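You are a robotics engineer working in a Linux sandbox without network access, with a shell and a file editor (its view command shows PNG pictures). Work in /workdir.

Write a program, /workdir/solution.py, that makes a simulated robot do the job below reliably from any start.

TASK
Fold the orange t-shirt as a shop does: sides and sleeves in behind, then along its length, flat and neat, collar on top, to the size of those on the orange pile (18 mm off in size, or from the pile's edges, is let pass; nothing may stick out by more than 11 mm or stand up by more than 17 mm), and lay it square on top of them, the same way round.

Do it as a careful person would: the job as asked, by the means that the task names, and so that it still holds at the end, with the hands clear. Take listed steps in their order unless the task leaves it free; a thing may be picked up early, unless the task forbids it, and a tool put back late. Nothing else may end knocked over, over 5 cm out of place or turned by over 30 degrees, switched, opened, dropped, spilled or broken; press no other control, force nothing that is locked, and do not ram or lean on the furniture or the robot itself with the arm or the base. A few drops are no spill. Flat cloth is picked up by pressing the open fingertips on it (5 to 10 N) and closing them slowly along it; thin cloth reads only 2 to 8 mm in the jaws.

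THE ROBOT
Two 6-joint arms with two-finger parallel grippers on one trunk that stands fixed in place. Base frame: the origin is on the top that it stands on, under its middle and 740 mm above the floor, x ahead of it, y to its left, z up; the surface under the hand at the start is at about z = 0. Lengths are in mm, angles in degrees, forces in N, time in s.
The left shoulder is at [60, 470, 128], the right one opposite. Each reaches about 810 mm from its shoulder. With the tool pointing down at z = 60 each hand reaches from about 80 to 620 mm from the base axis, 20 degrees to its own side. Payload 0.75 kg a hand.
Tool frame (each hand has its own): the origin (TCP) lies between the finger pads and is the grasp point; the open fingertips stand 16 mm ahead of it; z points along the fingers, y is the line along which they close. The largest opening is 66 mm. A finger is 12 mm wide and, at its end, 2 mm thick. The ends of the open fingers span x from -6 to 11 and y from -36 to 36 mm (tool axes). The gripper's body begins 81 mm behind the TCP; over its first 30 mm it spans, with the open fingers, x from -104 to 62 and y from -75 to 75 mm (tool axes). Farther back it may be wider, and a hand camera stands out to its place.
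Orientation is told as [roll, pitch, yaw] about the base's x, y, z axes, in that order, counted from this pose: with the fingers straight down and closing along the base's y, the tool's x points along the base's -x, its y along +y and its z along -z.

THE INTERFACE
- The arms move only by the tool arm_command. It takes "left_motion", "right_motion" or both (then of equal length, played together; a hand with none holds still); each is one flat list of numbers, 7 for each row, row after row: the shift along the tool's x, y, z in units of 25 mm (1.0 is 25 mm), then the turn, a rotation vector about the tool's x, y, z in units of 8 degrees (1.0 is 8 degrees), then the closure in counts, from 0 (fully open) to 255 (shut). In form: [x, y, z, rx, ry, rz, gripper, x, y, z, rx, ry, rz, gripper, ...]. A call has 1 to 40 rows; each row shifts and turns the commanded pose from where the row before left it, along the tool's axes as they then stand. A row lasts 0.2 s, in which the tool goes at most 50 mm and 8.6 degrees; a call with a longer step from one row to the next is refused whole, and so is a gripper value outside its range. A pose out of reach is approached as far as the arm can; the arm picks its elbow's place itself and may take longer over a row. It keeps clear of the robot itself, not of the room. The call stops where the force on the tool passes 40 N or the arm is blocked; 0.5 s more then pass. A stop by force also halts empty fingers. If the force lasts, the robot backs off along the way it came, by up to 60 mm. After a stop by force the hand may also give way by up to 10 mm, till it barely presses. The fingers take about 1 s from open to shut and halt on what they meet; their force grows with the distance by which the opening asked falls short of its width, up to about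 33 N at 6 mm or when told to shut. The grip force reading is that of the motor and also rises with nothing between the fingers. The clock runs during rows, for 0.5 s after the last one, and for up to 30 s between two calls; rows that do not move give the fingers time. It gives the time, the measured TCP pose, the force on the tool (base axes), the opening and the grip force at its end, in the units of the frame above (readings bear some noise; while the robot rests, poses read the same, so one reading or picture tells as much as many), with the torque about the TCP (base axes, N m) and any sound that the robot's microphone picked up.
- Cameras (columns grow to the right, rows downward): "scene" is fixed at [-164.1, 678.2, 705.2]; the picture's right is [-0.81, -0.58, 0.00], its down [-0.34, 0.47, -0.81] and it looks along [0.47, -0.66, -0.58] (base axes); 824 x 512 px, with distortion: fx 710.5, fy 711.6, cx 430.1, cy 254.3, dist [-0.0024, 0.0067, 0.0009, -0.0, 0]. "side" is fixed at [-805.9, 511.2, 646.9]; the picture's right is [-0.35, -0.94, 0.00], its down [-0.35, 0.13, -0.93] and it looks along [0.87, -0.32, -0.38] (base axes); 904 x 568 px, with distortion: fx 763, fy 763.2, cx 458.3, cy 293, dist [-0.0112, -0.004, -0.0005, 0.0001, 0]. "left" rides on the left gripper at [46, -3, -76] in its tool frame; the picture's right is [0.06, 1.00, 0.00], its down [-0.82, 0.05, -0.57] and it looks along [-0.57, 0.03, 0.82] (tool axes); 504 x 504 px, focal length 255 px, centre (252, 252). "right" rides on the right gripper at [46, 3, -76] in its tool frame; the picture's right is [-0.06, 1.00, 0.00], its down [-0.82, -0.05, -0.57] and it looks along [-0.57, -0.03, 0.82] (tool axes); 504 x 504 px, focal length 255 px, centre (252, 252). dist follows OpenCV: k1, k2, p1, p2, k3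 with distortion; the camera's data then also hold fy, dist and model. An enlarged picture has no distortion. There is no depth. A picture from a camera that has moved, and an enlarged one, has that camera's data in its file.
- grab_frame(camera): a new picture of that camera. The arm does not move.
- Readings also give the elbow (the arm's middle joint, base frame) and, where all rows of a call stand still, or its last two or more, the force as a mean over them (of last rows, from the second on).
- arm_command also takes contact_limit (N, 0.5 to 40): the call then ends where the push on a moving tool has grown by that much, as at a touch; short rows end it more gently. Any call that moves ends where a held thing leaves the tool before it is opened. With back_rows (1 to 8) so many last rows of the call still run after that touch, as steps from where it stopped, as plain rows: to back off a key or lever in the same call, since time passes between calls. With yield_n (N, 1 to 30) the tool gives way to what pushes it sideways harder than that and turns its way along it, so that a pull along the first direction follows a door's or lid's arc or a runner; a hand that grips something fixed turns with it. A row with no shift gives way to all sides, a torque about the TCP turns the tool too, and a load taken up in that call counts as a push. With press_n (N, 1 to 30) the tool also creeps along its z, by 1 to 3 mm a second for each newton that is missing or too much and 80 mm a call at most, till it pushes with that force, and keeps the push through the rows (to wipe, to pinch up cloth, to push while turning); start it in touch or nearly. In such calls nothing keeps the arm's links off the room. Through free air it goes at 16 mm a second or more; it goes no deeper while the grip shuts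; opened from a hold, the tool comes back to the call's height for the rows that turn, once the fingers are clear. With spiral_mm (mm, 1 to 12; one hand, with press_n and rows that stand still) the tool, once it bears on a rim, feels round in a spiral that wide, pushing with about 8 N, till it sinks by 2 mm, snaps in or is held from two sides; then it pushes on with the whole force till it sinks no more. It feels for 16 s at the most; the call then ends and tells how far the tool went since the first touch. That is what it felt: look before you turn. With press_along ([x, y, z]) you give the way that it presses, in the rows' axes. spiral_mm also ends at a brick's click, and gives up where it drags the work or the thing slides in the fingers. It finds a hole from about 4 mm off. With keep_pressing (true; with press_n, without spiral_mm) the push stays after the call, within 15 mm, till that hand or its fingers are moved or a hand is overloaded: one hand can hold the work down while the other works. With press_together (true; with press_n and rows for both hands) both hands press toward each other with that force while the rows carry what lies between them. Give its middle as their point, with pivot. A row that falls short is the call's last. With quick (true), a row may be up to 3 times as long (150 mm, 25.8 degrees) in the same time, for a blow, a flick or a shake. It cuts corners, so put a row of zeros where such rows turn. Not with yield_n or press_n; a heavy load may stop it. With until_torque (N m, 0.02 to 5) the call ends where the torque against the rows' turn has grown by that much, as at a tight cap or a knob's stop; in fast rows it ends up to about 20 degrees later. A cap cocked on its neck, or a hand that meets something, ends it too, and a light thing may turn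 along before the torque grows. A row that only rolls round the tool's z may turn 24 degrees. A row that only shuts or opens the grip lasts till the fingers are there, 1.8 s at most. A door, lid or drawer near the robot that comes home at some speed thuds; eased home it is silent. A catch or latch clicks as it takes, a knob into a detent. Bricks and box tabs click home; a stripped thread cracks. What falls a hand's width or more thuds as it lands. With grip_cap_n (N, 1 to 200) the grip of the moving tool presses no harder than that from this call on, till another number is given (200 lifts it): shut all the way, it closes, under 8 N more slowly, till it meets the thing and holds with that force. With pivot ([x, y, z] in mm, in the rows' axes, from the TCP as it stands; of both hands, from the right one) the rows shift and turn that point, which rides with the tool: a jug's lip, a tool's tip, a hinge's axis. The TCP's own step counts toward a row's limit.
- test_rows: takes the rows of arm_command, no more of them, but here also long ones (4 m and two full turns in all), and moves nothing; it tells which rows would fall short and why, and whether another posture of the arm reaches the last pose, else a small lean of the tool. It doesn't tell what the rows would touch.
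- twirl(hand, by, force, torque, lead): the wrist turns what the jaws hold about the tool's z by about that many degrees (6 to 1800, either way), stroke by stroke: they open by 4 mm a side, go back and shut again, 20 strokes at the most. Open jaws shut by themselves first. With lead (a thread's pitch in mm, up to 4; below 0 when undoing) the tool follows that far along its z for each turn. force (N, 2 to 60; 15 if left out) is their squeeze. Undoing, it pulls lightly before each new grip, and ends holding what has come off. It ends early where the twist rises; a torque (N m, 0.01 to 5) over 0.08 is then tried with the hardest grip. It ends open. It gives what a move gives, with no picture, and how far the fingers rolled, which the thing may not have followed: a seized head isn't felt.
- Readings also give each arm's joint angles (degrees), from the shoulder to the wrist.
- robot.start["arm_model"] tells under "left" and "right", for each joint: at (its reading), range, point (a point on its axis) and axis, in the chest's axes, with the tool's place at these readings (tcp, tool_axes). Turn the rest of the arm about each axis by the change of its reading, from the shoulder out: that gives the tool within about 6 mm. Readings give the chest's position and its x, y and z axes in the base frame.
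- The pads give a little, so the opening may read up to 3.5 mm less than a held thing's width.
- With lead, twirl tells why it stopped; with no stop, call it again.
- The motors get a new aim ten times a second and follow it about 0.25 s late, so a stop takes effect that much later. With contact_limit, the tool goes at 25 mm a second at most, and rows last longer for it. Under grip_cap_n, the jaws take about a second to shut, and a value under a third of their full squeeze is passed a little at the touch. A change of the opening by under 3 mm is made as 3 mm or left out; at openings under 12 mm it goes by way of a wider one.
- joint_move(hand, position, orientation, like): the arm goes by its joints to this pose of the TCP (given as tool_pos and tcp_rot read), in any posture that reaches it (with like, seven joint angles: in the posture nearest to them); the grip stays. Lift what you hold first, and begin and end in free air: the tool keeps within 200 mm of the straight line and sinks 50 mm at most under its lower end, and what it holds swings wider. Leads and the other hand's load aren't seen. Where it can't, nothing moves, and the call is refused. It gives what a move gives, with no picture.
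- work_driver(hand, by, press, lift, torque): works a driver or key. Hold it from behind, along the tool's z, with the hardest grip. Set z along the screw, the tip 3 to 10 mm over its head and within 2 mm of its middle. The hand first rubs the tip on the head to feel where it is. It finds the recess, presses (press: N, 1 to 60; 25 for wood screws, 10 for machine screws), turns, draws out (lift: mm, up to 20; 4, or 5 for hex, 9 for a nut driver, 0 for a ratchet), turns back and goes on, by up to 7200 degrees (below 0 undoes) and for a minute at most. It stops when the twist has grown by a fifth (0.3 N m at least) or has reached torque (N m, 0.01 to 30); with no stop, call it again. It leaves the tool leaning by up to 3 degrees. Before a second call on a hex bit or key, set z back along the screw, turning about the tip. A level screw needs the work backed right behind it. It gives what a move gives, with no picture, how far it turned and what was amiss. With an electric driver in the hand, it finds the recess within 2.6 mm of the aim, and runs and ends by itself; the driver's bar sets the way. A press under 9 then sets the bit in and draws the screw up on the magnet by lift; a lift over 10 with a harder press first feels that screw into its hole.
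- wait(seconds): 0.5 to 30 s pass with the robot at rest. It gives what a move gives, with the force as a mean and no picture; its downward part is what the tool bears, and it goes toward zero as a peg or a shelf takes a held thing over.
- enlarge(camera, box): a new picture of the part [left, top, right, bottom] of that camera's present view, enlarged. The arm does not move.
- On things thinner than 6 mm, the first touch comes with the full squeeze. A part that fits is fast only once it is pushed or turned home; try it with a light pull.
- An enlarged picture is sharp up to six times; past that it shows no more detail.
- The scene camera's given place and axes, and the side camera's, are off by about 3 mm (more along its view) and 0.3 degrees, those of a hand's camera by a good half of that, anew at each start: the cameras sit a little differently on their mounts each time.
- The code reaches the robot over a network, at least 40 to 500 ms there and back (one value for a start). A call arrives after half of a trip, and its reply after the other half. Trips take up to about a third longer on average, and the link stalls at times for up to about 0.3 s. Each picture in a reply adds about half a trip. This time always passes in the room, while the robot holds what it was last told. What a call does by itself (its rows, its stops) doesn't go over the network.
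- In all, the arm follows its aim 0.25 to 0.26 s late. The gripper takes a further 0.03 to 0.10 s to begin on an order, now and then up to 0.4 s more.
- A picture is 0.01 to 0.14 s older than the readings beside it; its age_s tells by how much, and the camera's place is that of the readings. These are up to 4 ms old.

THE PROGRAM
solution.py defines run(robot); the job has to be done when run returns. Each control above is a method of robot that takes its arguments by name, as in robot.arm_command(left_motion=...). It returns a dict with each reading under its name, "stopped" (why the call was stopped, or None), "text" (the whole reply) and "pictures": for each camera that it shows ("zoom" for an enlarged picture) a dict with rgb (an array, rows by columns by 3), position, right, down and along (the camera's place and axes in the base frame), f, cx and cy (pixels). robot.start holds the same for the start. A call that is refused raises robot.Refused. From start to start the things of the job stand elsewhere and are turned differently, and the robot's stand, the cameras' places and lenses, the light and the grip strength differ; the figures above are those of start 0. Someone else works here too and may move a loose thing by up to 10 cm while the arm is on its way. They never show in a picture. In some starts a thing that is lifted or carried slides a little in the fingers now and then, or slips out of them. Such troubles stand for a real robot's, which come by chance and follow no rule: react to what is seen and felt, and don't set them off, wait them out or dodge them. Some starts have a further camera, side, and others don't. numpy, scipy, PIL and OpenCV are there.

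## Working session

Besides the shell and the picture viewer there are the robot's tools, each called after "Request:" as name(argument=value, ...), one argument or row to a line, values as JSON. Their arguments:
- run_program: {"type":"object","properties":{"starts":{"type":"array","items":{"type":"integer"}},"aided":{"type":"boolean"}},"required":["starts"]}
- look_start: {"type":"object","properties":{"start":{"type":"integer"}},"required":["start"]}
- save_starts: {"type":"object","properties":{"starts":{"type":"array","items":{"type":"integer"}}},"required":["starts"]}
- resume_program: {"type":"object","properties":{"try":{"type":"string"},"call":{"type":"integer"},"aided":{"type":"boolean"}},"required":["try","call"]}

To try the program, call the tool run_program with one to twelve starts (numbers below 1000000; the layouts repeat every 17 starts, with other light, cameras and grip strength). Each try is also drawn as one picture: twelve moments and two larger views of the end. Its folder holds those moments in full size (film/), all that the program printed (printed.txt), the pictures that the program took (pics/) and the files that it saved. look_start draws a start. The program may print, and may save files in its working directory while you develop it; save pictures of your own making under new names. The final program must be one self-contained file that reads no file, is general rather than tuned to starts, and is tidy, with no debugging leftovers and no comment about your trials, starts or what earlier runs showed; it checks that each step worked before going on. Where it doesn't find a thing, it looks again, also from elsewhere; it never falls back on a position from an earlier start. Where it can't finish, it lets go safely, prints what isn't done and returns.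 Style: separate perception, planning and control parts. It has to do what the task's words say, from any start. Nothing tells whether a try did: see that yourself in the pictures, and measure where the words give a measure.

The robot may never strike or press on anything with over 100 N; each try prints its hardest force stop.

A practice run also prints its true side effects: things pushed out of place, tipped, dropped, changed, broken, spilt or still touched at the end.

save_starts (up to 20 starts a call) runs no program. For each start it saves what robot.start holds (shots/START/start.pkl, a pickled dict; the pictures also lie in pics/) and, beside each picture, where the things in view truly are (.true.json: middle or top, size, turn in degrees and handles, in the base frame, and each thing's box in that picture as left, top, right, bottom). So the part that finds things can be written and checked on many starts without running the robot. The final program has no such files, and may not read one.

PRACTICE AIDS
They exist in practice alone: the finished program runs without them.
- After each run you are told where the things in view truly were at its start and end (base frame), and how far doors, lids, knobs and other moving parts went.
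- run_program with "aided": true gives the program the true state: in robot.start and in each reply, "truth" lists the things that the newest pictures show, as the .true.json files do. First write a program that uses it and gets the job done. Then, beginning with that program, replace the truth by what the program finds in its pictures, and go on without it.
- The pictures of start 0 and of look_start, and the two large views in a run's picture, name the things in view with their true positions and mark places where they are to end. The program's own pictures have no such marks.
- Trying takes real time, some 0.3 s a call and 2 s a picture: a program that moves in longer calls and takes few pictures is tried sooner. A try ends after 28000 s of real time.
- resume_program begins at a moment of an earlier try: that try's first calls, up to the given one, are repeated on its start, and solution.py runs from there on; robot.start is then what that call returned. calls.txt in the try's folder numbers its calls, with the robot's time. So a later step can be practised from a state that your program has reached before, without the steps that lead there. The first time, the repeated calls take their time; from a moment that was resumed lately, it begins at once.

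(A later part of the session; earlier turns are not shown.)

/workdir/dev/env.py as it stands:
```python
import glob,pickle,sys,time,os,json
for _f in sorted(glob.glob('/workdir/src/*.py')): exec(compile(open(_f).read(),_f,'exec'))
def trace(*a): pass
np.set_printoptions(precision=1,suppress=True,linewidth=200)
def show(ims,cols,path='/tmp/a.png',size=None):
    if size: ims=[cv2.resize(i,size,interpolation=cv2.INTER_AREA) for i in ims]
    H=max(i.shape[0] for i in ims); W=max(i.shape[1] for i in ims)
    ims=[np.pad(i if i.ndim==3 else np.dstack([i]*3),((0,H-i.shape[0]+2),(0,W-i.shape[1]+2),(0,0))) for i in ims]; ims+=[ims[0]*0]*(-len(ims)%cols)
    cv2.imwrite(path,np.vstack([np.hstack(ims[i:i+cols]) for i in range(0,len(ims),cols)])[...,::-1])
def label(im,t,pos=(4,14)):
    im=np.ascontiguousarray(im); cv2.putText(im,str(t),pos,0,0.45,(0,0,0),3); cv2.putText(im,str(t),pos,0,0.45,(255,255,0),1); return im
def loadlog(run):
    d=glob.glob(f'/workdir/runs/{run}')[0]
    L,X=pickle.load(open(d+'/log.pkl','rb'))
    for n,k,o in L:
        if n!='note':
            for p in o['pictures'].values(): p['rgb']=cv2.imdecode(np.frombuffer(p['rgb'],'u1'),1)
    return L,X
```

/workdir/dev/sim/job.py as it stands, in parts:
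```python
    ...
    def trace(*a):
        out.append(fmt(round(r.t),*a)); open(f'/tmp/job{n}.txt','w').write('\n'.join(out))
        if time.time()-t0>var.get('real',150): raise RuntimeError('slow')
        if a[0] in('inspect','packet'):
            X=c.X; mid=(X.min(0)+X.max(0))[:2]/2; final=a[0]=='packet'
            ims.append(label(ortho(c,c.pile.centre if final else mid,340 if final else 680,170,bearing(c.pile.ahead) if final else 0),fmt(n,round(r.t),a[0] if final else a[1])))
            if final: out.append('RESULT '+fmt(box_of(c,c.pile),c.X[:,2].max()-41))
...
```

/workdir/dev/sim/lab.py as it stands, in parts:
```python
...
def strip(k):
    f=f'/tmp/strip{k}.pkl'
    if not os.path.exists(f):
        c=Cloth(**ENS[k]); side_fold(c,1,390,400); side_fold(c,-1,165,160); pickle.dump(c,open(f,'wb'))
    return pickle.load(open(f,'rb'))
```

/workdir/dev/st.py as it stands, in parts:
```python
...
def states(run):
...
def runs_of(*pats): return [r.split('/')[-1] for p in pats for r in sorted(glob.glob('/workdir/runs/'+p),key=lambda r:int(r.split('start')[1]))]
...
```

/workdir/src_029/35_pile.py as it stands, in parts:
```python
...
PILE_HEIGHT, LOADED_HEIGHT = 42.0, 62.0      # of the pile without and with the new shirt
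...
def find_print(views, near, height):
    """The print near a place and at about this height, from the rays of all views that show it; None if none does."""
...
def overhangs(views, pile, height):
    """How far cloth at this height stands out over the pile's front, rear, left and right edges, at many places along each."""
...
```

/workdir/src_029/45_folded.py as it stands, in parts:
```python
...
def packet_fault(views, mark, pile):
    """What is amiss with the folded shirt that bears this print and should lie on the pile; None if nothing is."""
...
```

```bash
cd /workdir; cat src/40_shirt.py src/30_map.py src/00_head.py; cat dev/meas.py dev/hm.py
```

```text
# =============================================================================
# Perception: the shirt's shape
# =============================================================================

# One half of the flat shirt, as (along, across) from its middle; `along` runs towards the collar.
HEM_CORNER, ARMPIT, CUFF = np.array([-242.0, 168.0]), np.array([34.0, 168.0]), np.array([24.0, 207.0])
SLEEVE_TIP, SHOULDER_END, NECK_POINT = np.array([116.0, 265.0]), np.array([194.0, 149.0]), np.array([242.0, 56.0])
HALF_PATTERN = np.array([HEM_CORNER, ARMPIT, CUFF, SLEEVE_TIP, SHOULDER_END, NECK_POINT, (231.0, 32.0), (227.0, 10.0)])
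DISC_ALONG = 115.0
SHIRT_LENGTH = NECK_POINT[0] - HEM_CORNER[0]


def both_halves(half):
    """A closed, anticlockwise polygon from its left half, given from the hem up."""
    return np.vstack([half * [1, -1], half[::-1]])


def mirrored(point, side):
    return np.asarray(point) * [1, side]


class Outline:
    """Evenly spaced points round an anticlockwise polygon, with their outward normals."""
    STEP = 4.0

    def __init__(self, polygon):
        ring = np.vstack([polygon, polygon[:1]])
        self.points = resample(ring, max(int(norm(np.diff(ring, axis=0)).sum() / self.STEP), 12))[:-1]
        self.normals = -left_of(unit(np.roll(self.points, -2, 0) - np.roll(self.points, 2, 0)))

    @classmethod
    def of(cls, top, mask=None):
        """The outline of the cloth in a top view; `real` tells where its edge was seen."""
        mask = top.mask if mask is None else mask
        contour = max(cv2.findContours(mask.astype(np.uint8), cv2.RETR_EXTERNAL, cv2.CHAIN_APPROX_NONE)[0], key=len)
        polygon = ndimage.gaussian_filter1d(top.grid.to_table(contour[:, 0]), 1.0, axis=0, mode="wrap")
        outline = cls(polygon if cv2.contourArea(polygon.astype(np.float32), True) > 0 else polygon[::-1])
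        outline.points += outline.normals * top.grid.step / 2
        outline.real = top.grid.sample(top.seen, outline.points + 7 * outline.normals) > 0.5
        return outline

    def sharpness(self, reach=24.0):
        """By how many degrees the outline turns round each point, and the direction in which that corner points."""
        steps = int(reach / self.STEP)
        before = unit(self.points - np.roll(self.points, steps, 0))
        after = unit(np.roll(self.points, -steps, 0) - self.points)
        return wrap(bearing(after) - bearing(before)), -left_of(unit(before + after))


PATTERN_POLYGON = both_halves(HALF_PATTERN)
PATTERN = Outline(PATTERN_POLYGON)
_along, _across = PATTERN.points.T
PARTS = {"whole": np.ones(len(_along), bool), "collar": (_along > SHOULDER_END[0]) & (np.abs(_across) < 130)}
for _side in (1, -1):
    PARTS["half", _side] = _side * _across > -NECK_POINT[1] - 5
    PARTS["shoulder", _side] = PARTS["half", _side] & (_along > CUFF[0] - 1)


class PatternMatcher:
    """Lays the pattern of the flat shirt, or a part of it, on an outline."""

    def __init__(self, top):
        self.outline = Outline.of(top)
        self.points, self.normals = self.outline.points[self.outline.real], self.outline.normals[self.outline.real]
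        self.tree = cKDTree(np.hstack([self.points, 22.0 * self.normals]))

    def nearest(self, frame, part):
        """For the pattern's points: their places, the outline's like points, and how far off these are."""
        places, normals = frame.point(*PATTERN.points[part].T), PATTERN.normals[part] @ frame.axes()
        distance, index = self.tree.query(np.hstack([places, 22.0 * normals]))
        return places, index, distance

    def support(self, frame, part, tolerance=9.0):
        """The share of a part of the pattern that the outline follows."""
        return np.mean(self.nearest(frame, PARTS[part])[2] < tolerance)

    def refine(self, frame, part):
        for scale in (14, 10, 8, 6, 5, 5):
            places, index, distance = self.nearest(frame, PARTS[part])
            weight = 1 / (1 + (distance / scale) ** 2)
            normals, lever = self.normals[index], left_of(places - frame.centre) / 200.0
            slopes = np.column_stack([normals, np.sum(normals * lever, 1)]) * weight[:, None]
            misses = np.sum((self.points[index] - places) * normals, 1) * weight
            step = np.linalg.solve(slopes.T @ slopes + 0.05 * np.eye(3), slopes.T @ misses)
            frame = shirt_frame(frame.centre + step[:2], bearing(frame.ahead) + np.degrees(step[2] / 200.0))
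        return frame

    def guesses(self, part, count=10):
        """Places of the pattern that many pairs of like edges vote for."""
        model, facing = PATTERN.points[PARTS[part]][::2], bearing(PATTERN.normals[PARTS[part]][::2])
        middle = model.mean(0)
        grid = Grid(self.points.min(0) - 300, self.points.max(0) + 300, 8.0)
        peaks = []
        for angle in np.arange(0.0, 360.0, 4.0):
            axes = shirt_frame(np.zeros(2), angle).axes()
            seen, known = np.nonzero(np.abs(wrap(bearing(self.normals)[:, None] - facing - angle)) < 14)
            column, row = np.round(grid.to_pixels(self.points[seen] - (model[known] - middle) @ axes)).astype(int).T
            keep = (np.minimum(row, column) >= 0) & (row < grid.shape[0]) & (column < grid.shape[1])
            votes = np.bincount(row[keep] * grid.shape[1] + column[keep], minlength=np.prod(grid.shape))
            votes = cv2.GaussianBlur(votes.reshape(grid.shape).astype(np.float32), (0, 0), 0.9)
            best = np.unravel_index(votes.argmax(), grid.shape)
            peaks.append((votes[best], shirt_frame(grid.to_table(best[::-1]) - middle @ axes, angle)))
        chosen = []
        for _, frame in sorted(peaks, key=lambda peak: -peak[0]):
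            if all(frame.ahead @ other.ahead < 0.985 for other in chosen):
                chosen.append(frame)
        return chosen[:count]

    def fit(self, part):
        """The place of the shirt that suits a part of its pattern best."""
        frames = [self.refine(frame, part) for frame in self.guesses(part)]
        return max(frames, key=lambda frame: self.support(frame, part) + 0.5 * self.support(frame, "whole"))

    def sleeve_tip(self, frame, side):
        """The end of a sleeve on the outline, whether it lies flat or crumpled; None if it is missing."""
        offsets = frame.local(self.points) * [1, side] - SLEEVE_TIP
        near = (norm(offsets) < 125.0) & (offsets[:, 0] > -75.0)
        if not near.any():
            return None
        return self.points[near][(offsets[near] @ [0.1, 1.0] - 0.2 * norm(offsets[near])).argmax()]


def shirt_frame(centre, angle):
    return Box(centre, heading(angle), SHIRT_LENGTH, 2 * HEM_CORNER[1])


def fingers_fit(top, wanted, closing, opening, reach=45.0):
    """The place nearest to the wanted one where both open fingertips come down on the cloth."""
    depth = ndimage.distance_transform_edt(top.mask) * top.grid.step - top.grid.step / 2
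    offsets = np.mgrid[-reach:reach + 1:1.5, -reach:reach + 1:1.5].reshape(2, -1).T
    along = heading(closing)
    ends = np.array([way * opening / 2 * along + aside * left_of(along) for way in (1, -1) for aside in (-5.0, 5.0)])
    inside = top.grid.sample(depth, wanted + offsets[:, None] + ends).min(1)
    return at_height(wanted + offsets[(norm(offsets) + 12.0 * np.maximum(2.5 - inside, 0)).argmin()], 0.0)


def find_collar(matcher):
    """The shirt's frame as its collar or a shoulder shows it, and whether the collar lies flat; None in a heap."""
    needs = {"collar": (8.0, 0.85), ("shoulder", 1): (10.0, 0.78), ("shoulder", -1): (10.0, 0.78)}
    best = 0.0, None, False
    for anchor in PARTS:
        frame = matcher.fit(anchor)
        own = {part: matcher.refine(frame, part) for part in needs}
        flat = [part for part, (tolerance, share) in needs.items() if matcher.support(own[part], part, tolerance) > share]
        if flat:
            frame = own[flat[0]]
            score = matcher.support(frame, "whole", 16.0) + 0.1 * len(flat)
            if score > best[0] and np.mean(depth_inside(frame.corners(110.0), matcher.points) > 0) > 0.97:
                best = score, frame, "collar" in flat
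    return best[1:]


def find_hems(outline):
    """Frames for the straight edges between two corners that could be the hem, the likeliest first."""
    points, count = outline.points, len(outline.points)
    sharp = outline.sharpness(32.0)[0]
    corners = np.nonzero((sharp > 42.0) & (sharp == ndimage.maximum_filter1d(sharp, 13, mode="wrap")))[0]
    found = []
    for first, last in itertools.permutations(corners, 2):
        width = norm(points[last] - points[first])
        if 190.0 < width < 356.0:
            ahead = left_of(unit(points[last] - points[first]))
            frame = Box((points[first] + points[last]) / 2 - HEM_CORNER[0] * ahead, ahead, SHIRT_LENGTH, width)
            between = (first + np.arange((last - first) % count)) % count
            edge = np.abs(frame.local(points[between])[:, 0] - HEM_CORNER[0])
            sides = np.array([points[(first - 28) % count] - points[first], points[(last + 28) % count] - points[last]])
            slant = np.abs(wrap(bearing(sides) - bearing(ahead))).max()
            misfit = edge.mean() + slant / 3 + abs(width - 2 * HEM_CORNER[1]) / 6
            depth = frame.local(points)[:, 0].max() - HEM_CORNER[0]
            if edge.max() < 28.0 and misfit < 46.0 and depth > 270.0 + 2.0 * misfit and outline.real[between].mean() > 0.7:
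                found.append((misfit, frame))
    return [frame for _, frame in sorted(found, key=lambda option: option[0])]


def face_up(top, frame, trusted):
    """Whether the print shows where it would on a shirt that lies so with its front up; None if too little of it shows.

    The disc alone tells it only in a frame that is trusted.
    """
    value = top.rgb.max(-1)
    at_a_fold = top.grid.morph(top.mask, cv2.MORPH_CLOSE, 56) & (value > 1.05 * np.median(value[top.mask]))
    offset = frame.local(top.grid.points()) - [DISC_ALONG, 0.0]
    on_disc = norm(offset) < DISC_RADIUS + 25
    on_text = (np.abs(offset + [TEXT_BELOW_DISC, 0.0]) < np.array(TEXT_SIZE) / 2 + 14).all(-1)
    printed = ~top.orange & (top.grid.morph(top.mask, cv2.MORPH_ERODE, 5) | (at_a_fold & on_disc))
    whole, in_place, text = (np.sum(printed & part) * top.grid.step ** 2 for part in (True, on_disc | on_text, on_text))
    if whole > 700 and in_place < 0.7 * whole:
        return False
    if text > 300 and np.ptp(offset[printed & on_text][:, 1]) > 2 * DISC_RADIUS + 14:
        return True
    return trusted if in_place > 1200 else None


def print_offset(top, frame):
    """How far the printed disc is from where it belongs in a frame, in the frame's axes; None if it isn't seen whole."""
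    near = norm(top.grid.points() - frame.point(DISC_ALONG, 0.0)) < 130.0
    disc, score = find_disc(top.rgb * near[..., None], top.grid)
    return frame.local(disc) - [DISC_ALONG, 0.0] if score > 0.5 else None


BODY = both_halves(np.array([(-195.0, 138.0), (165.0, 138.0), (222.0, 62.0), (205.0, 30.0)]))


def find_flat(top, hem):
    """The frame of a shirt whose whole body lies spread, face up, from this hem on; None if it doesn't."""
    offset = print_offset(top, hem)
    if offset is None or abs(offset[0]) > 25.0 or abs(offset[1]) > 45.0 or hem.width < 300.0:
        return None
    disc = hem.point(DISC_ALONG + offset[0], offset[1])
    ahead = unit(disc - hem.point(HEM_CORNER[0], 0.0))
    frame = shirt_frame(disc - DISC_ALONG * ahead, bearing(ahead))
    bare = top.grid.fill(frame.point(*BODY.T)) & top.seen & ~top.mask
    beyond = top.mask & ~top.grid.morph(top.grid.fill(frame.point(*PATTERN_POLYGON.T)), cv2.MORPH_DILATE, 36)
    trace("flat", offset, bare.sum() * 4, beyond.sum() * 4)  #dev
    return frame if (bare | beyond).sum() * top.grid.step ** 2 < 500 else None


@dataclass
class Laid:
    """The frame in which the shirt has just been laid out, and what that lay is known to leave."""
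    frame: Box
    face_up: bool
    by_hem: bool
    turned_over: bool                        # then the collar lies folded on top: it hides the print, or shows a part of the disc


class Sighting:
    """What a top view shows of the unfolded shirt: frames for its collar end and its hem, where these are found."""

    def __init__(self, top, laid=None):
        self.top, self.matcher = top, PatternMatcher(top)
        self.collar, collar_flat = find_collar(self.matcher)
        known, limits = (self.collar, [90.0, 35.0]) if self.collar else (laid and laid.frame, [130.0, 40.0])
        hems = [hem for hem in find_hems(self.matcher.outline) if known is None or (np.abs(hem.offset_from(known)) < limits).all()]
        self.hem = hems[0] if hems else None
        self.flat = self.hem and find_flat(top, self.hem)
        presumed = bool(laid) and laid.face_up and not (laid.by_hem and collar_flat)
        trusted = known is not None and not (laid and laid.turned_over)
        verdicts = [face_up(top, frame, trusted) for frame in (self.flat, self.hem, self.collar) if frame]
        self.face_up = any(verdicts) or (presumed and None in verdicts)

# =============================================================================
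# Perception: the cloth from above
# =============================================================================

TABLE_GRID = Grid((-250.0, -700.0), (850.0, 700.0), 2.0)
# The part of a hand camera's picture that the open fingers leave free.
CLEAR_OF_FINGERS = np.array([(2, 2), (501, 2), (501, 218), (337, 184), (324, 228), (398, 450), (398, 501),
                             (96, 501), (96, 450), (181, 222), (174, 189), (2, 228)], np.int32)
HAND_WINDOW = cv2.fillPoly(np.zeros((504, 504), np.uint8), [CLEAR_OF_FINGERS], 1)


class TopView:
    """Several views merged on a horizontal plane: where there is cloth, and what it looks like."""

    def __init__(self, views, grid=TABLE_GRID, z=3.0, pile=None):
        self.grid, self.pile = grid, pile
        points = at_height(grid.points(), z)
        self.rgb = np.zeros(grid.shape + (3,), np.uint8)
        self.detail, cloth, bare = np.zeros((3,) + grid.shape, np.float32)
        self.seen = np.zeros(grid.shape, bool)
        for view in views:
            orange, usable = is_orange(view.rgb), usable_pixels(view, pile)
            pixels = view.project(points).astype(np.float32)
            layers = np.dstack([orange & usable, ~orange & ~is_dark(view.rgb) & usable, usable]).astype(np.float32)
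            is_cloth, is_bare, is_seen = np.moveaxis(cv2.remap(layers, pixels, None, cv2.INTER_LINEAR), -1, 0)
            sight = view.position - points
            detail = view.focal[0] * sight[..., 2] ** 2 / norm(sight) ** 3 * (is_seen > 0.5)
            detail *= np.where(is_cloth + is_bare > 0.5, 1.0, 0.3)
            cloth += is_cloth * detail ** 2
            bare += is_bare * detail ** 2
            better = detail > self.detail
            self.rgb[better] = cv2.remap(view.rgb, pixels, None, cv2.INTER_LINEAR)[better]
            self.detail[better] = detail[better]
        self.seen = self.detail > 0
        self.orange = cloth > 1.5 * bare
        self.cloth = ndimage.binary_fill_holes(grid.morph(self.orange, cv2.MORPH_CLOSE, 3))
        self.mask = largest_patch(self.cloth)

    def shows_cloth(self, area=8000.0):
        return self.mask.sum() * self.grid.step ** 2 > area

    def places(self):
        return self.grid.points()[self.mask][::150]

    def unseen_rim(self):
        """The places next to the cloth that no view shows, but for those that the pile hides."""
        places = self.grid.points()[self.grid.morph(self.mask, cv2.MORPH_DILATE, 8) & ~self.seen & ~self.mask]
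        return places[(depth_inside(self.pile.corners(45.0), places) < 0) & (norm(places) > 70.0)]


def usable_pixels(view, pile):
    """The pixels of a view that neither the fingers nor the pile fill."""
    usable = HAND_WINDOW.copy() if view.name in HANDS and view.whole else np.ones(view.rgb.shape[:2], np.uint8)
    if pile is not None:
        solid = np.concatenate([at_height(pile.corners(14), z) for z in (0.0, 44.0)])
        if ((solid - view.position) @ view.axes[:, 2] > 20).all():
            cv2.fillConvexPoly(usable, cv2.convexHull(view.project(solid).astype(np.int32)), 0)
    return usable > 0


def largest_patch(mask):
    labels, count = ndimage.label(mask)
    return labels == 1 + np.bincount(labels.ravel())[1:].argmax() if count else mask


def find_table(views):
    """The table top as a convex, anticlockwise polygon: what has the colour of the ground before the robot."""
    grid = Grid((-350.0, -850.0), (1000.0, 850.0), 6.0)
    x, y = np.moveaxis(grid.points(), -1, 0)
    before_robot = (x > 80) & (x < 450) & (np.abs(y) < 350)
    votes, seen = np.zeros(grid.shape), np.zeros(grid.shape)
    for view in views:
        rgb = view.top_down(cv2.GaussianBlur(view.rgb, (0, 0), 1.2), grid, 0.0)
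        free = HAND_WINDOW & ~cv2.dilate(is_orange(view.rgb).astype(np.uint8), np.ones((7, 7), np.uint8))
        free = view.top_down(free * 255, grid, 0.0) > 250
        sample = free & before_robot & ~is_dark(rgb)
        if sample.sum() > 500:
            shade = np.log(rgb + 4.0).mean(-1)
            tint = np.log(rgb + 4.0) - shade[..., None]
            votes += free & (norm(tint - np.median(tint[sample], 0)) < 0.045) & (np.abs(shade - np.median(shade[sample])) < 0.55)
            seen += free
    top = largest_patch(grid.morph(votes > 0.55 * seen, cv2.MORPH_OPEN, 20))
    hull = cv2.convexHull(grid.points()[top].astype(np.float32))
    return cv2.approxPolyDP(hull, 10.0, True)[:, 0].astype(float)
"""Spread a crumpled t-shirt, fold it as a shop does and lay it square on the pile.

Lengths are in mm and angles in degrees, in the robot's base frame; the table is z = 0.
The parts are: geometry, perception, planning, control, and the job that ties them together.
"""
import itertools
import re
from contextlib import suppress
from dataclasses import dataclass, replace
from functools import cache

import cv2
import numpy as np
from scipy import ndimage
from scipy.spatial import cKDTree
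from scipy.spatial.transform import Rotation

HANDS = ("left", "right")
SIDE = {"left": 1.0, "right": -1.0}
OTHER = {"left": "right", "right": "left"}
UP = np.array([0.0, 0.0, 1.0])


class Trouble(Exception):
    """A step could not be done."""

exec(open('/workdir/dev/st.py').read())
for r in runs_of(*sys.argv[1:]):
    for s in states(r):
        if s['kind']=='looked':
            v,pile=s['views'],s['pile']; mark=find_print(v,pile.centre,LOADED_HEIGHT); S=top_surface(v,pile)
            print(r,s['tag'],'over',overhangs(v,pile,47.).max(1).round(),'low',overhangs(v,pile,20.).max(1).round(),'print',mark and pile.local(mark.centre).round(),'surf',np.percentile(S[:,2],[50,99,100]).round() if len(S) else 0)
exec(open('/workdir/dev/st.py').read())
px=int(sys.argv[1]); runs=runs_of(*sys.argv[2:])
def pic(s,notes):
    pile=s['pile']; S=top_surface(s['views'],pile); l=pile.local(S[:,:2]); k=px/260.; im=np.zeros((px,px,3),'u1')
    col=cv2.applyColorMap(np.clip((S[:,2]-48)*255/44,0,255).astype('u1')[:,None],cv2.COLORMAP_JET)[:,0,::-1]
    for (a,b),c in zip(l,col): cv2.circle(im,(int(px/2-k*b),int(px/2-k*a)),1,c.tolist(),-1)
    for a,b in notes: cv2.circle(im,(int(px/2-k*b),int(px/2-k*a)),5,(255,255,255),1)
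    return label(im,f"{s['run'][-3:]} {s['tag'][:4]} {np.median(S[:,2]):.0f} {S[:,2].max():.0f}")
def go(r):
    T=open(f'/workdir/runs/{r}/trace.txt').read().split('# looked ')[1:]
    return [pic(s,[eval(m) for m in re.findall(r'# pat (\[.*?\])',t)]) for s,t in zip([s for s in states(r) if s['kind']=='looked'],T)]
with mp.get_context('fork').Pool(2) as p: R=[x for r in p.map(go,runs,1) for x in r]
show(R,1560//(px+2))
```

```bash
cd /workdir; for d in runs/029_start*; do python3 - $d <<'E'
import sys,re
d=sys.argv[1]; t=0; out=[]
for l in open(d+'/trace.txt'):
    m=re.search(r' t=([\d.]+)',l)
    if m: t=float(m.group(1))
    for k in ('# shake ','# first F','# first T','# stack ','# packet','# looked back'):
        if l.startswith(k): out.append(f"{k[2:7].strip()}@{t:.0f}")
    if l.startswith('# half'): out.append('h'+l.split()[4])
print(d[-3:],' '.join(out),'end',t)
E
done; grep -n "lean_in" -B3 -A22 src/50_armplan.py | sed -n 1,120p
```

```text
119 shake@135 shake@356 first@457 h-210.0 h175.0 h0.0 shake@604 end 660.5
120 shake@111 first@206 h-240.0 stack@302 packe@361 looke@390 end 393.4
121 shake@104 first@190 h-241.0 stack@263 packe@316 looke@343 end 355.1
123 shake@173 first@263 h-232.0 stack@366 packe@446 looke@479 end 482.7
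125 shake@186 shake@242 first@350 h-240.0 stack@453 packe@516 looke@549 end 571.6
127 shake@109 first@164 h-205.0 h-220.0 h109.0 h118.0 shake@290 shake@447 first@533 h-239.0 stack@628 packe@672 looke@701 end 712.9
128 shake@77 first@166 h-241.0 stack@245 packe@285 looke@309 end 311.9
129 shake@93 first@295 h-226.0 stack@402 packe@466 looke@499 end 512.5
130 shake@120 first@225 h-214.0 stack@320 packe@378 looke@411 end 425.9
131 shake@95 shake@145 first@239 h-241.0 stack@339 packe@395 looke@429 end 443.1
134 shake@78 first@190 h-230.0 stack@276 packe@348 looke@375 end 386.9
135 shake@112 first@206 h-244.0 stack@299 packe@359 looke@395 end 423.9
219-    return sorted(pairs, key=lambda option: option[0])
220-
221-
222:def plan_carry(routes, postures, turns, pile, lean_in=0.0):
223-    """Paths for one or both hands along their fingertip routes, and the cost of them.
224-
225-    `postures` gives each hand's first tilt and spin; `turns` is how far the cloth has turned at each point.
226:    The hands point their fingers at each other by `lean_in`, or by as much as keeps their bodies apart.
227-    """
228-    best = None, np.inf
229-    for order in itertools.permutations(routes):
230-        paths, total, partner = {}, 0.0, None
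231-        for hand in order:
232-            (tilt, spin), found = postures[hand], (None, np.inf)
233-            across = (routes.get(OTHER[hand], routes[hand]) - routes[hand])[:, :2]
234:            inward = unit(across) * np.maximum((210.0 - norm(across)) / 4.5, lean_in)[:, None]
235-            for share in (1.0, 0.5, 0.0):
236-                twist = (1 - share) * np.abs(turns).max()
237-                if share == 1.0 or (twist > 0 and found[1] > AWKWARD):
238-                    path, effort = carry_path(hand, routes[hand], spin + share * turns, tilt, pile, inward, partner)
239-                    found = min(found, (path, twist + effort), key=lambda option: option[1])
240-            partner = paths[hand] = found[0]
241-            total += found[1]
242-        if total < best[1]:
243-            best = paths, total
244-        if best[1] < AWKWARD / 2:
245-            break
246-    return best
247-
248-
249:def plan_pinch_and_carry(pinches, routes, turns, pile, lean_in=0.0):
250-    """The same from two pinches that are still to be made."""
251-    best = None, np.inf
252-    for cost, postures in pinch_pairs(pinches, pile):
253-        if cost < min(best[1], AWKWARD) and best[1] > AWKWARD / 5:
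254:            paths, effort = plan_carry(routes, postures, turns, pile, lean_in)
255-            best = min(best, (paths, cost + effort), key=lambda option: option[1])
256-    return best
257-
258-
259-class Lookouts:
260-    """A stock of arm postures from which a hand's camera looks down on the table."""
261-
262-    def __init__(self, calibration):
263-        self.stock = {}
264-        random = np.random.default_rng(0)
265-        for hand in HANDS:
266-            joints = random.uniform([-72, -28, 38, -60, 25, -160], [72, 55, 140, 60, 118, 160], (120000, 6))
267-            _, wrist, tcp, axes = arm_points(hand, joints)
268-            keep = ((tcp[:, 0] > 120) & (tcp[:, 0] < 520) & (tcp[:, 2] > 170) & (axes[:, 2, 2] < -0.4)
269-                    & (SIDE[hand] * tcp[:, 1] > 120) & (SIDE[hand] * tcp[:, 1] < 460) & (SIDE[hand] * wrist[:, 1] > 120)
270-                    & (wrist_reach(joints) > 140))
271-            joints, tcp, axes = joints[keep][:7000], tcp[keep][:7000], axes[keep][:7000]
272-            keep = clearance(tcp, axes) > 40
273-            self.stock[hand] = (joints[keep],) + calibration.camera_on_tool(hand, tcp[keep], axes[keep])
274-
275-    def quality(self, hand, points, facing):
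276-        """How well each posture sees each point: 0 is not at all, 1 is from the direction in which it faces."""
```

```bash
cd /workdir; OMP_NUM_THREADS=1 timeout 500 python3 dev/hm.py 190 '029*'
```

```text
(no output)
```

View /tmp/a.png

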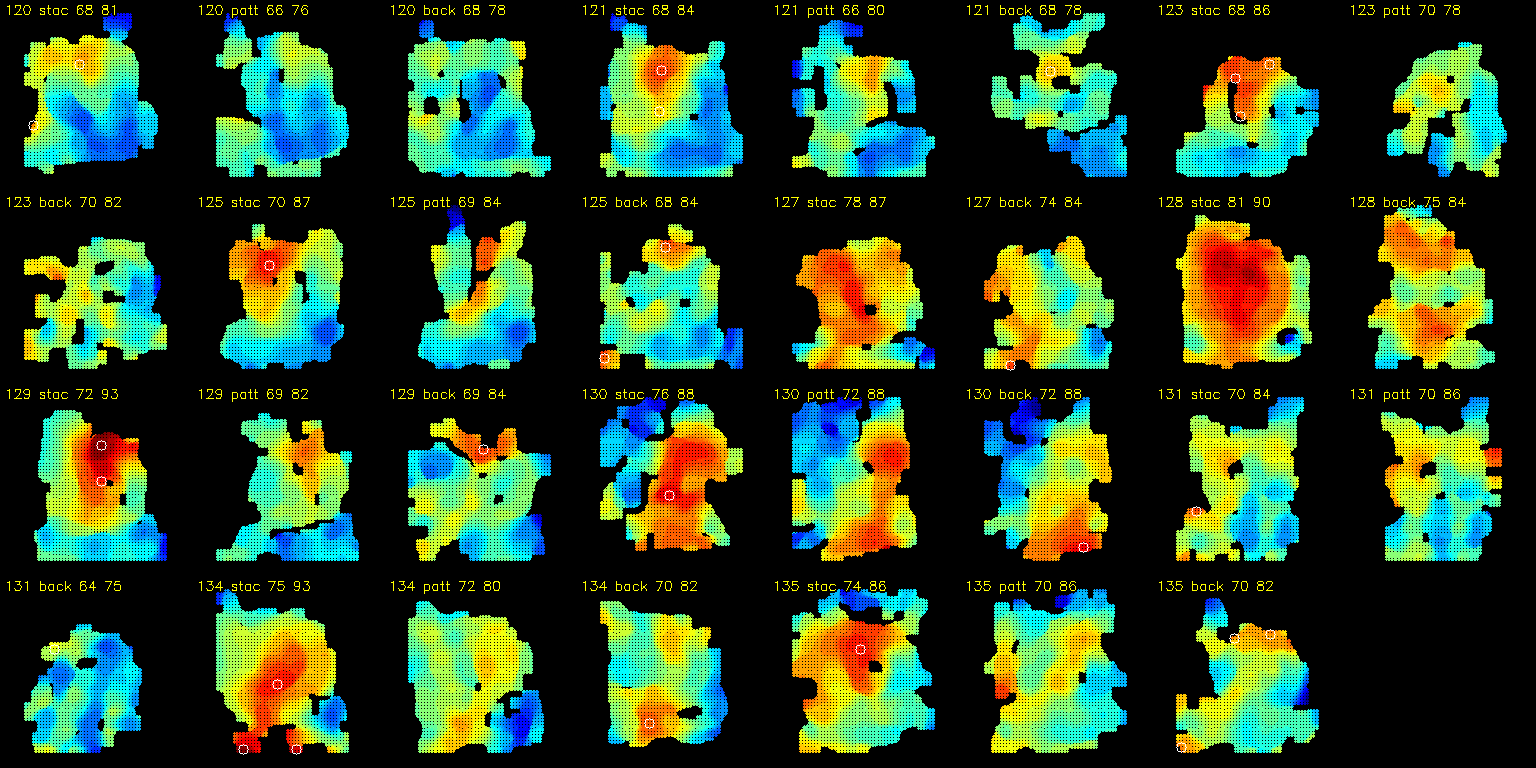

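```bash
cd /workdir; sed -n 120,220p src/50_armplan.py
```

```text
def carry_path(hand, tips, spins, first_tilt, pile, wish=np.zeros(2), partner=None):
    """Tool poses that put the fingertips along `tips`, leaning no more than reach and room demand.

    Returns the path and its cost, which is above IMPOSSIBLE where some pose can't be had.
    """
    count = len(tips)
    spins = np.broadcast_to(spins, (count,))
    axes = leaned(TILTS, 0.0) @ (TOOL_DOWN @ turn(2, spins) @ TOOL_DOWN)[:, None, None]
    tcp = tips[:, None, None] - TIP * axes[..., 2]
    slack = joint_slack(inverse(hand, tcp, axes))
    wish = np.broadcast_to(wish, (count, 2))
    cost = (norm(TILTS - wish[:, None, None]) / 45.0) ** 2 + 0.02 * np.maximum(10 - slack, 0) ** 2 + IMPOSSIBLE * (slack < 0)
    able = slack >= 0
    gap = np.zeros(slack.shape)
    gap[able] = clearance(tcp[able], axes[able], pile)
    if partner is not None:
        others = arm_spheres(OTHER[hand], partner.tcp, partner.axes)[np.nonzero(able)[0]]
        gap[able] = np.minimum(gap[able], arms_gap(arm_spheres(hand, tcp[able], axes[able]), others) - 2)
    cost += 0.02 * np.maximum(18 - gap, 0) ** 2 + IMPOSSIBLE * (gap < 0)
    cost[0] = 100.0 * norm(TILTS - first_tilt) ** 2
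    cost[0] -= cost[0].min()
    near = np.mgrid[-2:3, -2:3]
    penalty = 0.12 * (near ** 2).sum(0) ** 1.5
    for k in range(1, count):
        cost[k] += ndimage.grey_erosion(cost[k - 1], structure=-penalty, mode="constant", cval=1e9)
    cell = np.array(np.unravel_index(cost[-1].argmin(), TILTS.shape[:2]))
    total, chosen = cost[-1].min(), [TILTS[tuple(cell)]]
    for k in range(count - 2, -1, -1):
        around = np.pad(cost[k], 2, constant_values=1e9)[cell[0]:cell[0] + 5, cell[1]:cell[1] + 5] + penalty
        cell = cell + np.unravel_index(around.argmin(), (5, 5)) - 2
        chosen.append(TILTS[tuple(cell)])
    tilts = ndimage.gaussian_filter1d(np.array(chosen[::-1]), 1.0, axis=0, mode="nearest")
    tilts[0] = first_tilt
    axes = leaned(tilts, spins)
    tcp = tips - TIP * axes[..., 2]
    flips = np.abs(np.diff(inverse(hand, tcp, axes), axis=0)).max() > 100.0
    return Path(tcp, axes), total + IMPOSSIBLE * flips


def pinch_cost(hand, point, spin, lean, pile=None):
    """The cost of pinching so. Both fingertips must touch, so the hand can only lean across the line of closing."""
    axes = leaned(heading(spin) * lean[..., None], spin)
    tcp = point - TIP * axes[..., 2]
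    joints = inverse(hand, tcp, axes)
    slack = np.minimum(joint_slack(joints), joint_slack(inverse(hand, tcp + 50 * UP, axes)))
    gap = np.zeros(slack.shape)
    gap[slack > 0] = clearance(tcp[slack > 0], np.broadcast_to(axes, tcp.shape + (3,))[slack > 0], pile)
    cost = ((lean / 25.0) ** 2 + (joints[..., 5] / 120.0) ** 2
            + 0.02 * np.maximum(10 - slack, 0) ** 2 + 0.01 * np.maximum(18 - gap, 0) ** 2)
    return np.where(gap < 4, np.inf, cost)


@dataclass
class Pinch:
    """A place to pinch, and the bearing along which the fingers should close, give or take `leeway`."""
    point: np.ndarray
    closing: float
    leeway: float = 60.0

    def options(self, hand, pile, most=40):
        """Ways to set both fingertips down there, as arrays of costs, tilts and spins: one set for each way round the hand."""
        off, lean = (part.ravel() for part in np.meshgrid(
            np.linspace(-self.leeway, self.leeway, 2 * int(np.ceil(self.leeway / 7.5)) + 1), np.arange(-60.0, 61.0, TILT_STEP / 2)))
        if self.point[2] < PILE_HEIGHT and depth_inside(pile.corners(), self.point) > -28.0:
            return []
        sets = []
        for flip in (0.0, 180.0):
            spin = wrap(self.closing - 90.0 + off + flip)
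            cost = pinch_cost(hand, self.point, spin, lean, pile) + (off / min(self.leeway, 30.0)) ** 2
            best = np.argsort(cost)[:min(np.isfinite(cost).sum(), most)]
            if len(best):
                sets.append((cost[best], heading(spin[best]) * lean[best, None], spin[best]))
        return sorted(sets, key=lambda option: option[0][0])

    def cost(self, hand, pile):
        return min([costs[0] for costs, _, _ in self.options(hand, pile)], default=np.inf)

    def posture(self, hand, pile):
        """The best tilt and spin for one hand alone."""
        options = self.options(hand, pile)
        if not options:
            raise Trouble("the cloth is out of reach")
        return options[0][1][0], options[0][2][0]


def pinch_pairs(pinches, pile):
    """Postures in which both hands make their pinches clear of each other, as (cost, tilt and spin by hand), the best first."""
    pairs = []
    for sets in itertools.product(*(pinches[hand].options(hand, pile, 80) for hand in HANDS)):
        spheres = []
        for hand, (_, tilts, spins) in zip(HANDS, sets):
            axes = leaned(tilts, spins)
            spheres.append(arm_spheres(hand, pinches[hand].point - TIP * axes[..., 2], axes))
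        gap = arms_gap(spheres[0][:, None], spheres[1])
        cost = sets[0][0][:, None] + sets[1][0] + 0.02 * np.maximum(26.0 - gap, 0) ** 2 + IMPOSSIBLE * (gap < 7.0)
        best = np.unravel_index(cost.argmin(), cost.shape)
        pairs.append((cost.min(), {hand: (tilts[k], spins[k]) for hand, (_, tilts, spins), k in zip(HANDS, sets, best)}))
    return sorted(pairs, key=lambda option: option[0])
```

```bash
cd /workdir; for d in runs/02[4-9]_start*; do python3 - $d <<'E'
import sys,re,os
d=sys.argv[1]
if os.path.exists(d+'/trace.txt'):
  L=[l.strip() for l in open(d+'/trace.txt') if l.startswith('#')]
  for i,l in enumerate(L):
    if l.startswith(('# first F','# first T')):
        opts=[x for x in L[:i] if x.startswith('# first options')][-1][16:]
        o=eval(opts); tuck=min(x[0] for x in o if x[3]); rel=min(x[0] for x in o if not x[3])
        h=next((x for x in L[i:] if x.startswith('# half')),'- - - - -').split()[4]
        plan=[x for x in L[:i] if ' plan' in x][-1]
        P=next((x for x in L[i:] if x.startswith('# pinched')),''); 
        pts=eval(re.search(r'\[\[.*?\]\]',l).group(0)); span=((pts[0][0]-pts[1][0])**2+(pts[0][1]-pts[1][1])**2)**.5
        print(d[5:8],d[-3:],l.split()[2:5],'tuck',tuck,'relay',rel,'hem',h,plan[2:],'span %.0f'%span,'to',l.split(']]')[1])
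E
done
```

```text
026 103 ['False', 'left', '1.0'] tuck 999 relay 16 hem -239.0 lay plan 80.0 48.6 100.8 span 419 to  [258.0, -16.0] 120.0
026 104 ['False', 'right', '1.0'] tuck 999 relay 12 hem -239.0 lay plan 80.0 33.0 95.4 span 414 to  [386.0, 96.0] -45.0
026 105 ['False', 'left', '1.0'] tuck 999 relay 23 hem -240.0 lay plan 80.0 40.4 123.5 span 413 to  [210.0, 16.0] 112.5
026 107 ['False', 'right', '1.0'] tuck 405 relay 13 hem -237.0 lay plan 45.0 39.9 29.7 span 435 to  [338.0, -128.0] -127.5
026 109 ['False', 'left', '1.0'] tuck 15 relay 14 hem -237.0 lay plan 80.0 39.4 -16.9 span 417 to  [274.0, -128.0] 127.5
026 110 ['False', 'right', '1.0'] tuck 134 relay 13 hem -234.0 lay plan 80.0 34.3 23.6 span 418 to  [418.0, -80.0] -135.0
026 113 ['False', 'left', '1.0'] tuck 840 relay 11 hem -241.0 lay plan 80.0 33.2 -20.0 span 416 to  [242.0, -48.0] 120.0
026 113 ['False', 'left', '1.0'] tuck 999 relay 16 hem -224.0 lay plan 80.0 40.1 111.5 span 428 to  [242.0, -48.0] 120.0
026 115 ['False', 'right', '1.0'] tuck 74 relay 15 hem -229.0 lay plan 80.0 40.0 -37.8 span 421 to  [402.0, 80.0] -52.5
026 116 ['False', 'left', '1.0'] tuck 999 relay 24 hem -234.0 lay plan 80.0 106.8 114.9 span 425 to  [194.0, 0.0] 112.5
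029 119 ['False', 'right', '1.0'] tuck 999 relay 12 hem -210.0 lay plan 80.0 38.3 96.7 span 417 to  [402.0, 80.0] -60.0
029 120 ['False', 'left', '1.0'] tuck 999 relay 17 hem -240.0 lay plan 80.0 49.7 113.1 span 418 to  [258.0, -16.0] 120.0
029 121 ['False', 'left', '1.0'] tuck 261 relay 15 hem -241.0 lay plan 45.0 43.9 37.3 span 418 to  [274.0, 64.0] 52.5
029 123 ['False', 'left', '1.0'] tuck 897 relay 12 hem -232.0 lay plan 80.0 35.7 -22.8 span 419 to  [242.0, -32.0] 120.0
029 125 ['False', 'left', '1.0'] tuck 999 relay 16 hem -240.0 lay plan 80.0 48.9 114.9 span 411 to  [258.0, -16.0] 120.0
029 127 ['False', 'left', '1.0'] tuck 247 relay 23 hem -205.0 lay plan 45.0 60.0 -48.5 span 429 to  [290.0, -128.0] 142.5
029 127 ['False', 'right', '1.0'] tuck 137 relay 13 hem -239.0 lay plan 80.0 37.3 22.5 span 425 to  [402.0, -80.0] -135.0
029 128 ['False', 'left', '1.0'] tuck 275 relay 16 hem -241.0 lay plan 80.0 39.5 44.4 span 427 to  [242.0, 64.0] 60.0
029 129 ['True', 'left', '-1.0'] tuck 12 relay 15 hem -226.0 tuck plan 14.7 span 419 to  [347.3, -68.2] 156.3
029 130 ['False', 'left', '1.0'] tuck 748 relay 11 hem -214.0 lay plan 80.0 31.0 -19.6 span 421 to  [226.0, -48.0] 120.0
029 131 ['False', 'left', '1.0'] tuck 999 relay 16 hem -241.0 lay plan 80.0 34.3 103.6 span 425 to  [242.0, -32.0] 112.5
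029 134 ['False', 'left', '1.0'] tuck 260 relay 17 hem -230.0 lay plan 80.0 37.1 44.1 span 422 to  [242.0, 80.0] 60.0
029 135 ['False', 'left', '1.0'] tuck 999 relay 16 hem -244.0 lay plan 80.0 37.6 104.9 span 424 to  [258.0, -16.0] 112.5
```

```bash
cd /workdir; grep -H -E "^# (over|strip|regular)" runs/029_start*/trace.txt | sed 's/runs.029_start//; s/.trace.txt:#//; s/\.0//g' | cut -c1-130
```

```text
119 regular 467.5 197 6.9 [-1.1, 0.4]
119 strip [177.5, 180.9] [-24.3, -12.2]
119 regular 475 179.4 6 [-6.5, -11.8]
119 regular 475.5 197 3.1 [-7.9, -4.4]
119 regular 474 197 6 [-4.9, -19.1]
120 regular 480.5 197 1.9 [2.7, -6.8]
120 strip [202, 188.6] [0.2, -4.6]
120 regular 475 194.6 10.1 [5.5, -11.6]
120 over [7, 2, 12, -9] [-9, -4, 6, -11] [0, 9, 4, -3] [-9, 2, -3, -13]
121 regular 481.5 197 5.3 [1.4, -3.8]
121 strip [203.8, 188.9] [1.9, -4.3]
121 regular 476 195.5 4.6 [1.5, -7.2]
121 over [-4, 4, -7, 0] [-14, 3, -9, -1] [-18, 5, 5, 5] [-20, 1, -5, -1]
123 regular 476 197 2.3 [8.1, 3.5]
123 strip [197.4, 194.5] [-4.4, 1.4]
123 regular 479.5 195.8 2.9 [5.6, 2.1]
123 over [-13, 3, -5, -2] [-25, -25, -10, -5] [-25, 0, -6, 1] [-25, -25, -16, -25]
125 regular 479 197 2.5 [1.2, -0.3]
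125 strip [200.9, 188.6] [-1, -4.5]
125 regular 476.5 194.1 2.9 [1.6, -6]
125 over [-8, -2, -10, -7] [-12, -3, -12, -8] [-16, 5, -9, 6] [-25, -25, -25, 1]
127 regular 468 197 1.6 [4.2, 3.1]
127 strip [184.7, 192.9] [-17.1, -0.2]
127 regular 473.5 189.3 31.6 [3.2, 4.8]
127 regular 472.5 197 3.2 [2.9, 6.3]
127 strip [175, 188.5] [-26.8, -4.6]
127 regular 473.5 182.5 7.6 None
127 regular 472 197 2.4 None
127 regular 475 197 7.6 None
127 regular 482 197 1.5 [0.5, -4]
127 strip [206.3, 185] [4.5, -8.1]
127 regular 478 194.5 1.9 [0.6, -12.3]
127 over [-9, -1, 7, 0] [-15, -2, 2, -17] [0, -6, -2, 1] [-7, -9, -11, -25]
128 regular 484.5 197 2.2 [-2.1, 0.2]
128 strip [205.7, 186.2] [3.8, -6.9]
128 regular 476 194.9 3.2 [-3.6, -7.3]
128 over [7, -6, -5, -4] [-3, -7, -6, -8] [1, -4, -7, 1] [-3, -7, -17, -25]
129 regular 469 197 4.3 [-0.2, -7.6]
129 strip [200.2, 186.5] [-1.7, -6.6]
129 regular 476 192.6 5 [0.4, -6.9]
129 over [-8, 0, -4, -20] [-14, -25, -7, -25] [-7, -5, -1, -17] [-11, -25, -12, -25]
130 regular 471 197 2.8 [4, 3.7]
130 strip [198.3, 189.2] [-3.6, -3.9]
130 regular 479.5 193.2 9.6 [-1.6, 3.8]
130 over [1, -3, 10, 10] [-9, -5, 5, 5] [-7, 0, 0, 3] [-17, -4, -13, -4]
131 regular 479 197 3.3 [2.5, -0.9]
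131 strip [201.7, 181.9] [-0.1, -11.2]
131 regular 480 190.7 5.2 [4.8, -4.5]
131 over [-11, 4, 3, 1] [-17, 4, 0, -5] [-3, -1, -5, 3] [-8, -3, -12, -6]
134 regular 476 197 2.2 [9.3, -5]
134 strip [196.4, 184.5] [-5.5, -8.6]
134 regular 470 189.8 2.9 [14.7, -11.3]
134 over [-1, -2, 10, -13] [-8, -7, 7, -25] [9, -8, -1, -16] [-7, -14, -25, -25]
135 regular 479.5 197 4.7 [2.1, -4.5]
135 strip [203.9, 190.5] [2, -2.6]
135 regular 482.5 196.5 2.1 [2.2, -9.7]
135 over [-6, 4, 4, 0] [-10, 3, 2, -2] [-15, 8, -6, 0] [-25, 4, -11, -7]
```

```bash
cd /workdir; cat > /tmp/m.py <<'E'
exec(open('/workdir/dev/st.py').read())
def go(r):
    out=[]
    for s in states(r):
        if s['kind']=='looked' and s['tag']=='back':
            v,pile=s['views'],s['pile']; o=overhangs(v,pile,48.); l=overhangs(v,pile,18.); mark=find_print(v,pile.centre,LOADED_HEIGHT)
            out.append(f"{r[-3:]} over {o.max(1).round()} p75 {np.percentile(o,75,axis=1).round()} low {l.max(1).round()} med {np.median(l,1).round()} {packet_fault(v,mark and replace(mark,ahead=pile.ahead),pile)}".replace('. ',' '))
    return out
with mp.get_context('fork').Pool(2) as p: print('\n'.join(x for r in p.map(go,runs_of('029*'),1) for x in r))
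E
OMP_NUM_THREADS=1 python3 /tmp/m.py
```

```text
120 over [  1   0  16 -25.] p75 [-12  -5   9 -25.] low [  0   8  14 -14.] med [-16   4   2 -20.] None
121 over [-1 -5 -3  2.] p75 [ -8 -25  -4   0.] low [-13   1   1  -1.] med [-15  -3  -9 -11.] None
123 over [-13   3  -2  -2.] p75 [-25   1  -6  -4.] low [-4  6 -3  3.] med [-15   1 -10  -6.] None
125 over [-12  -5   7 -17.] p75 [-17  -5   4 -25.] low [-13  -2   5 -20.] med [-25 -25  -1 -25.] None
127 over [-9 -1  8 -9.] p75 [-15  -2   3 -13.] low [-6  1  8 -8.] med [ -8  -6  -1 -12.] None
128 over [  9 -11  -3  -7.] p75 [  1 -13  -4  -8.] low [ 5 -3 -4  2.] med [  3  -8 -12  -4.] None
129 over [-16   1   8 -25.] p75 [-19  -1   6 -25.] low [-11   1  18 -15.] med [-14  -4   7 -25.] None
130 over [-3  4 14 11.] p75 [-18   3   6   4.] low [-3  8  7  1.] med [-17   1 -25  -4.] None
131 over [-25  17   5  -4.] p75 [-25  15   5 -11.] low [-14  11  -1   2.] med [-25   5  -4 -11.] None
134 over [  5  -4  12 -15.] p75 [ -3 -15   7 -25.] low [ 7 -2 10 -8.] med [  5 -20  -3 -12.] None
135 over [-10   5   6   0.] p75 [-14   5   1  -2.] low [-17  13   0   7.] med [-25   9  -8   3.] None
```

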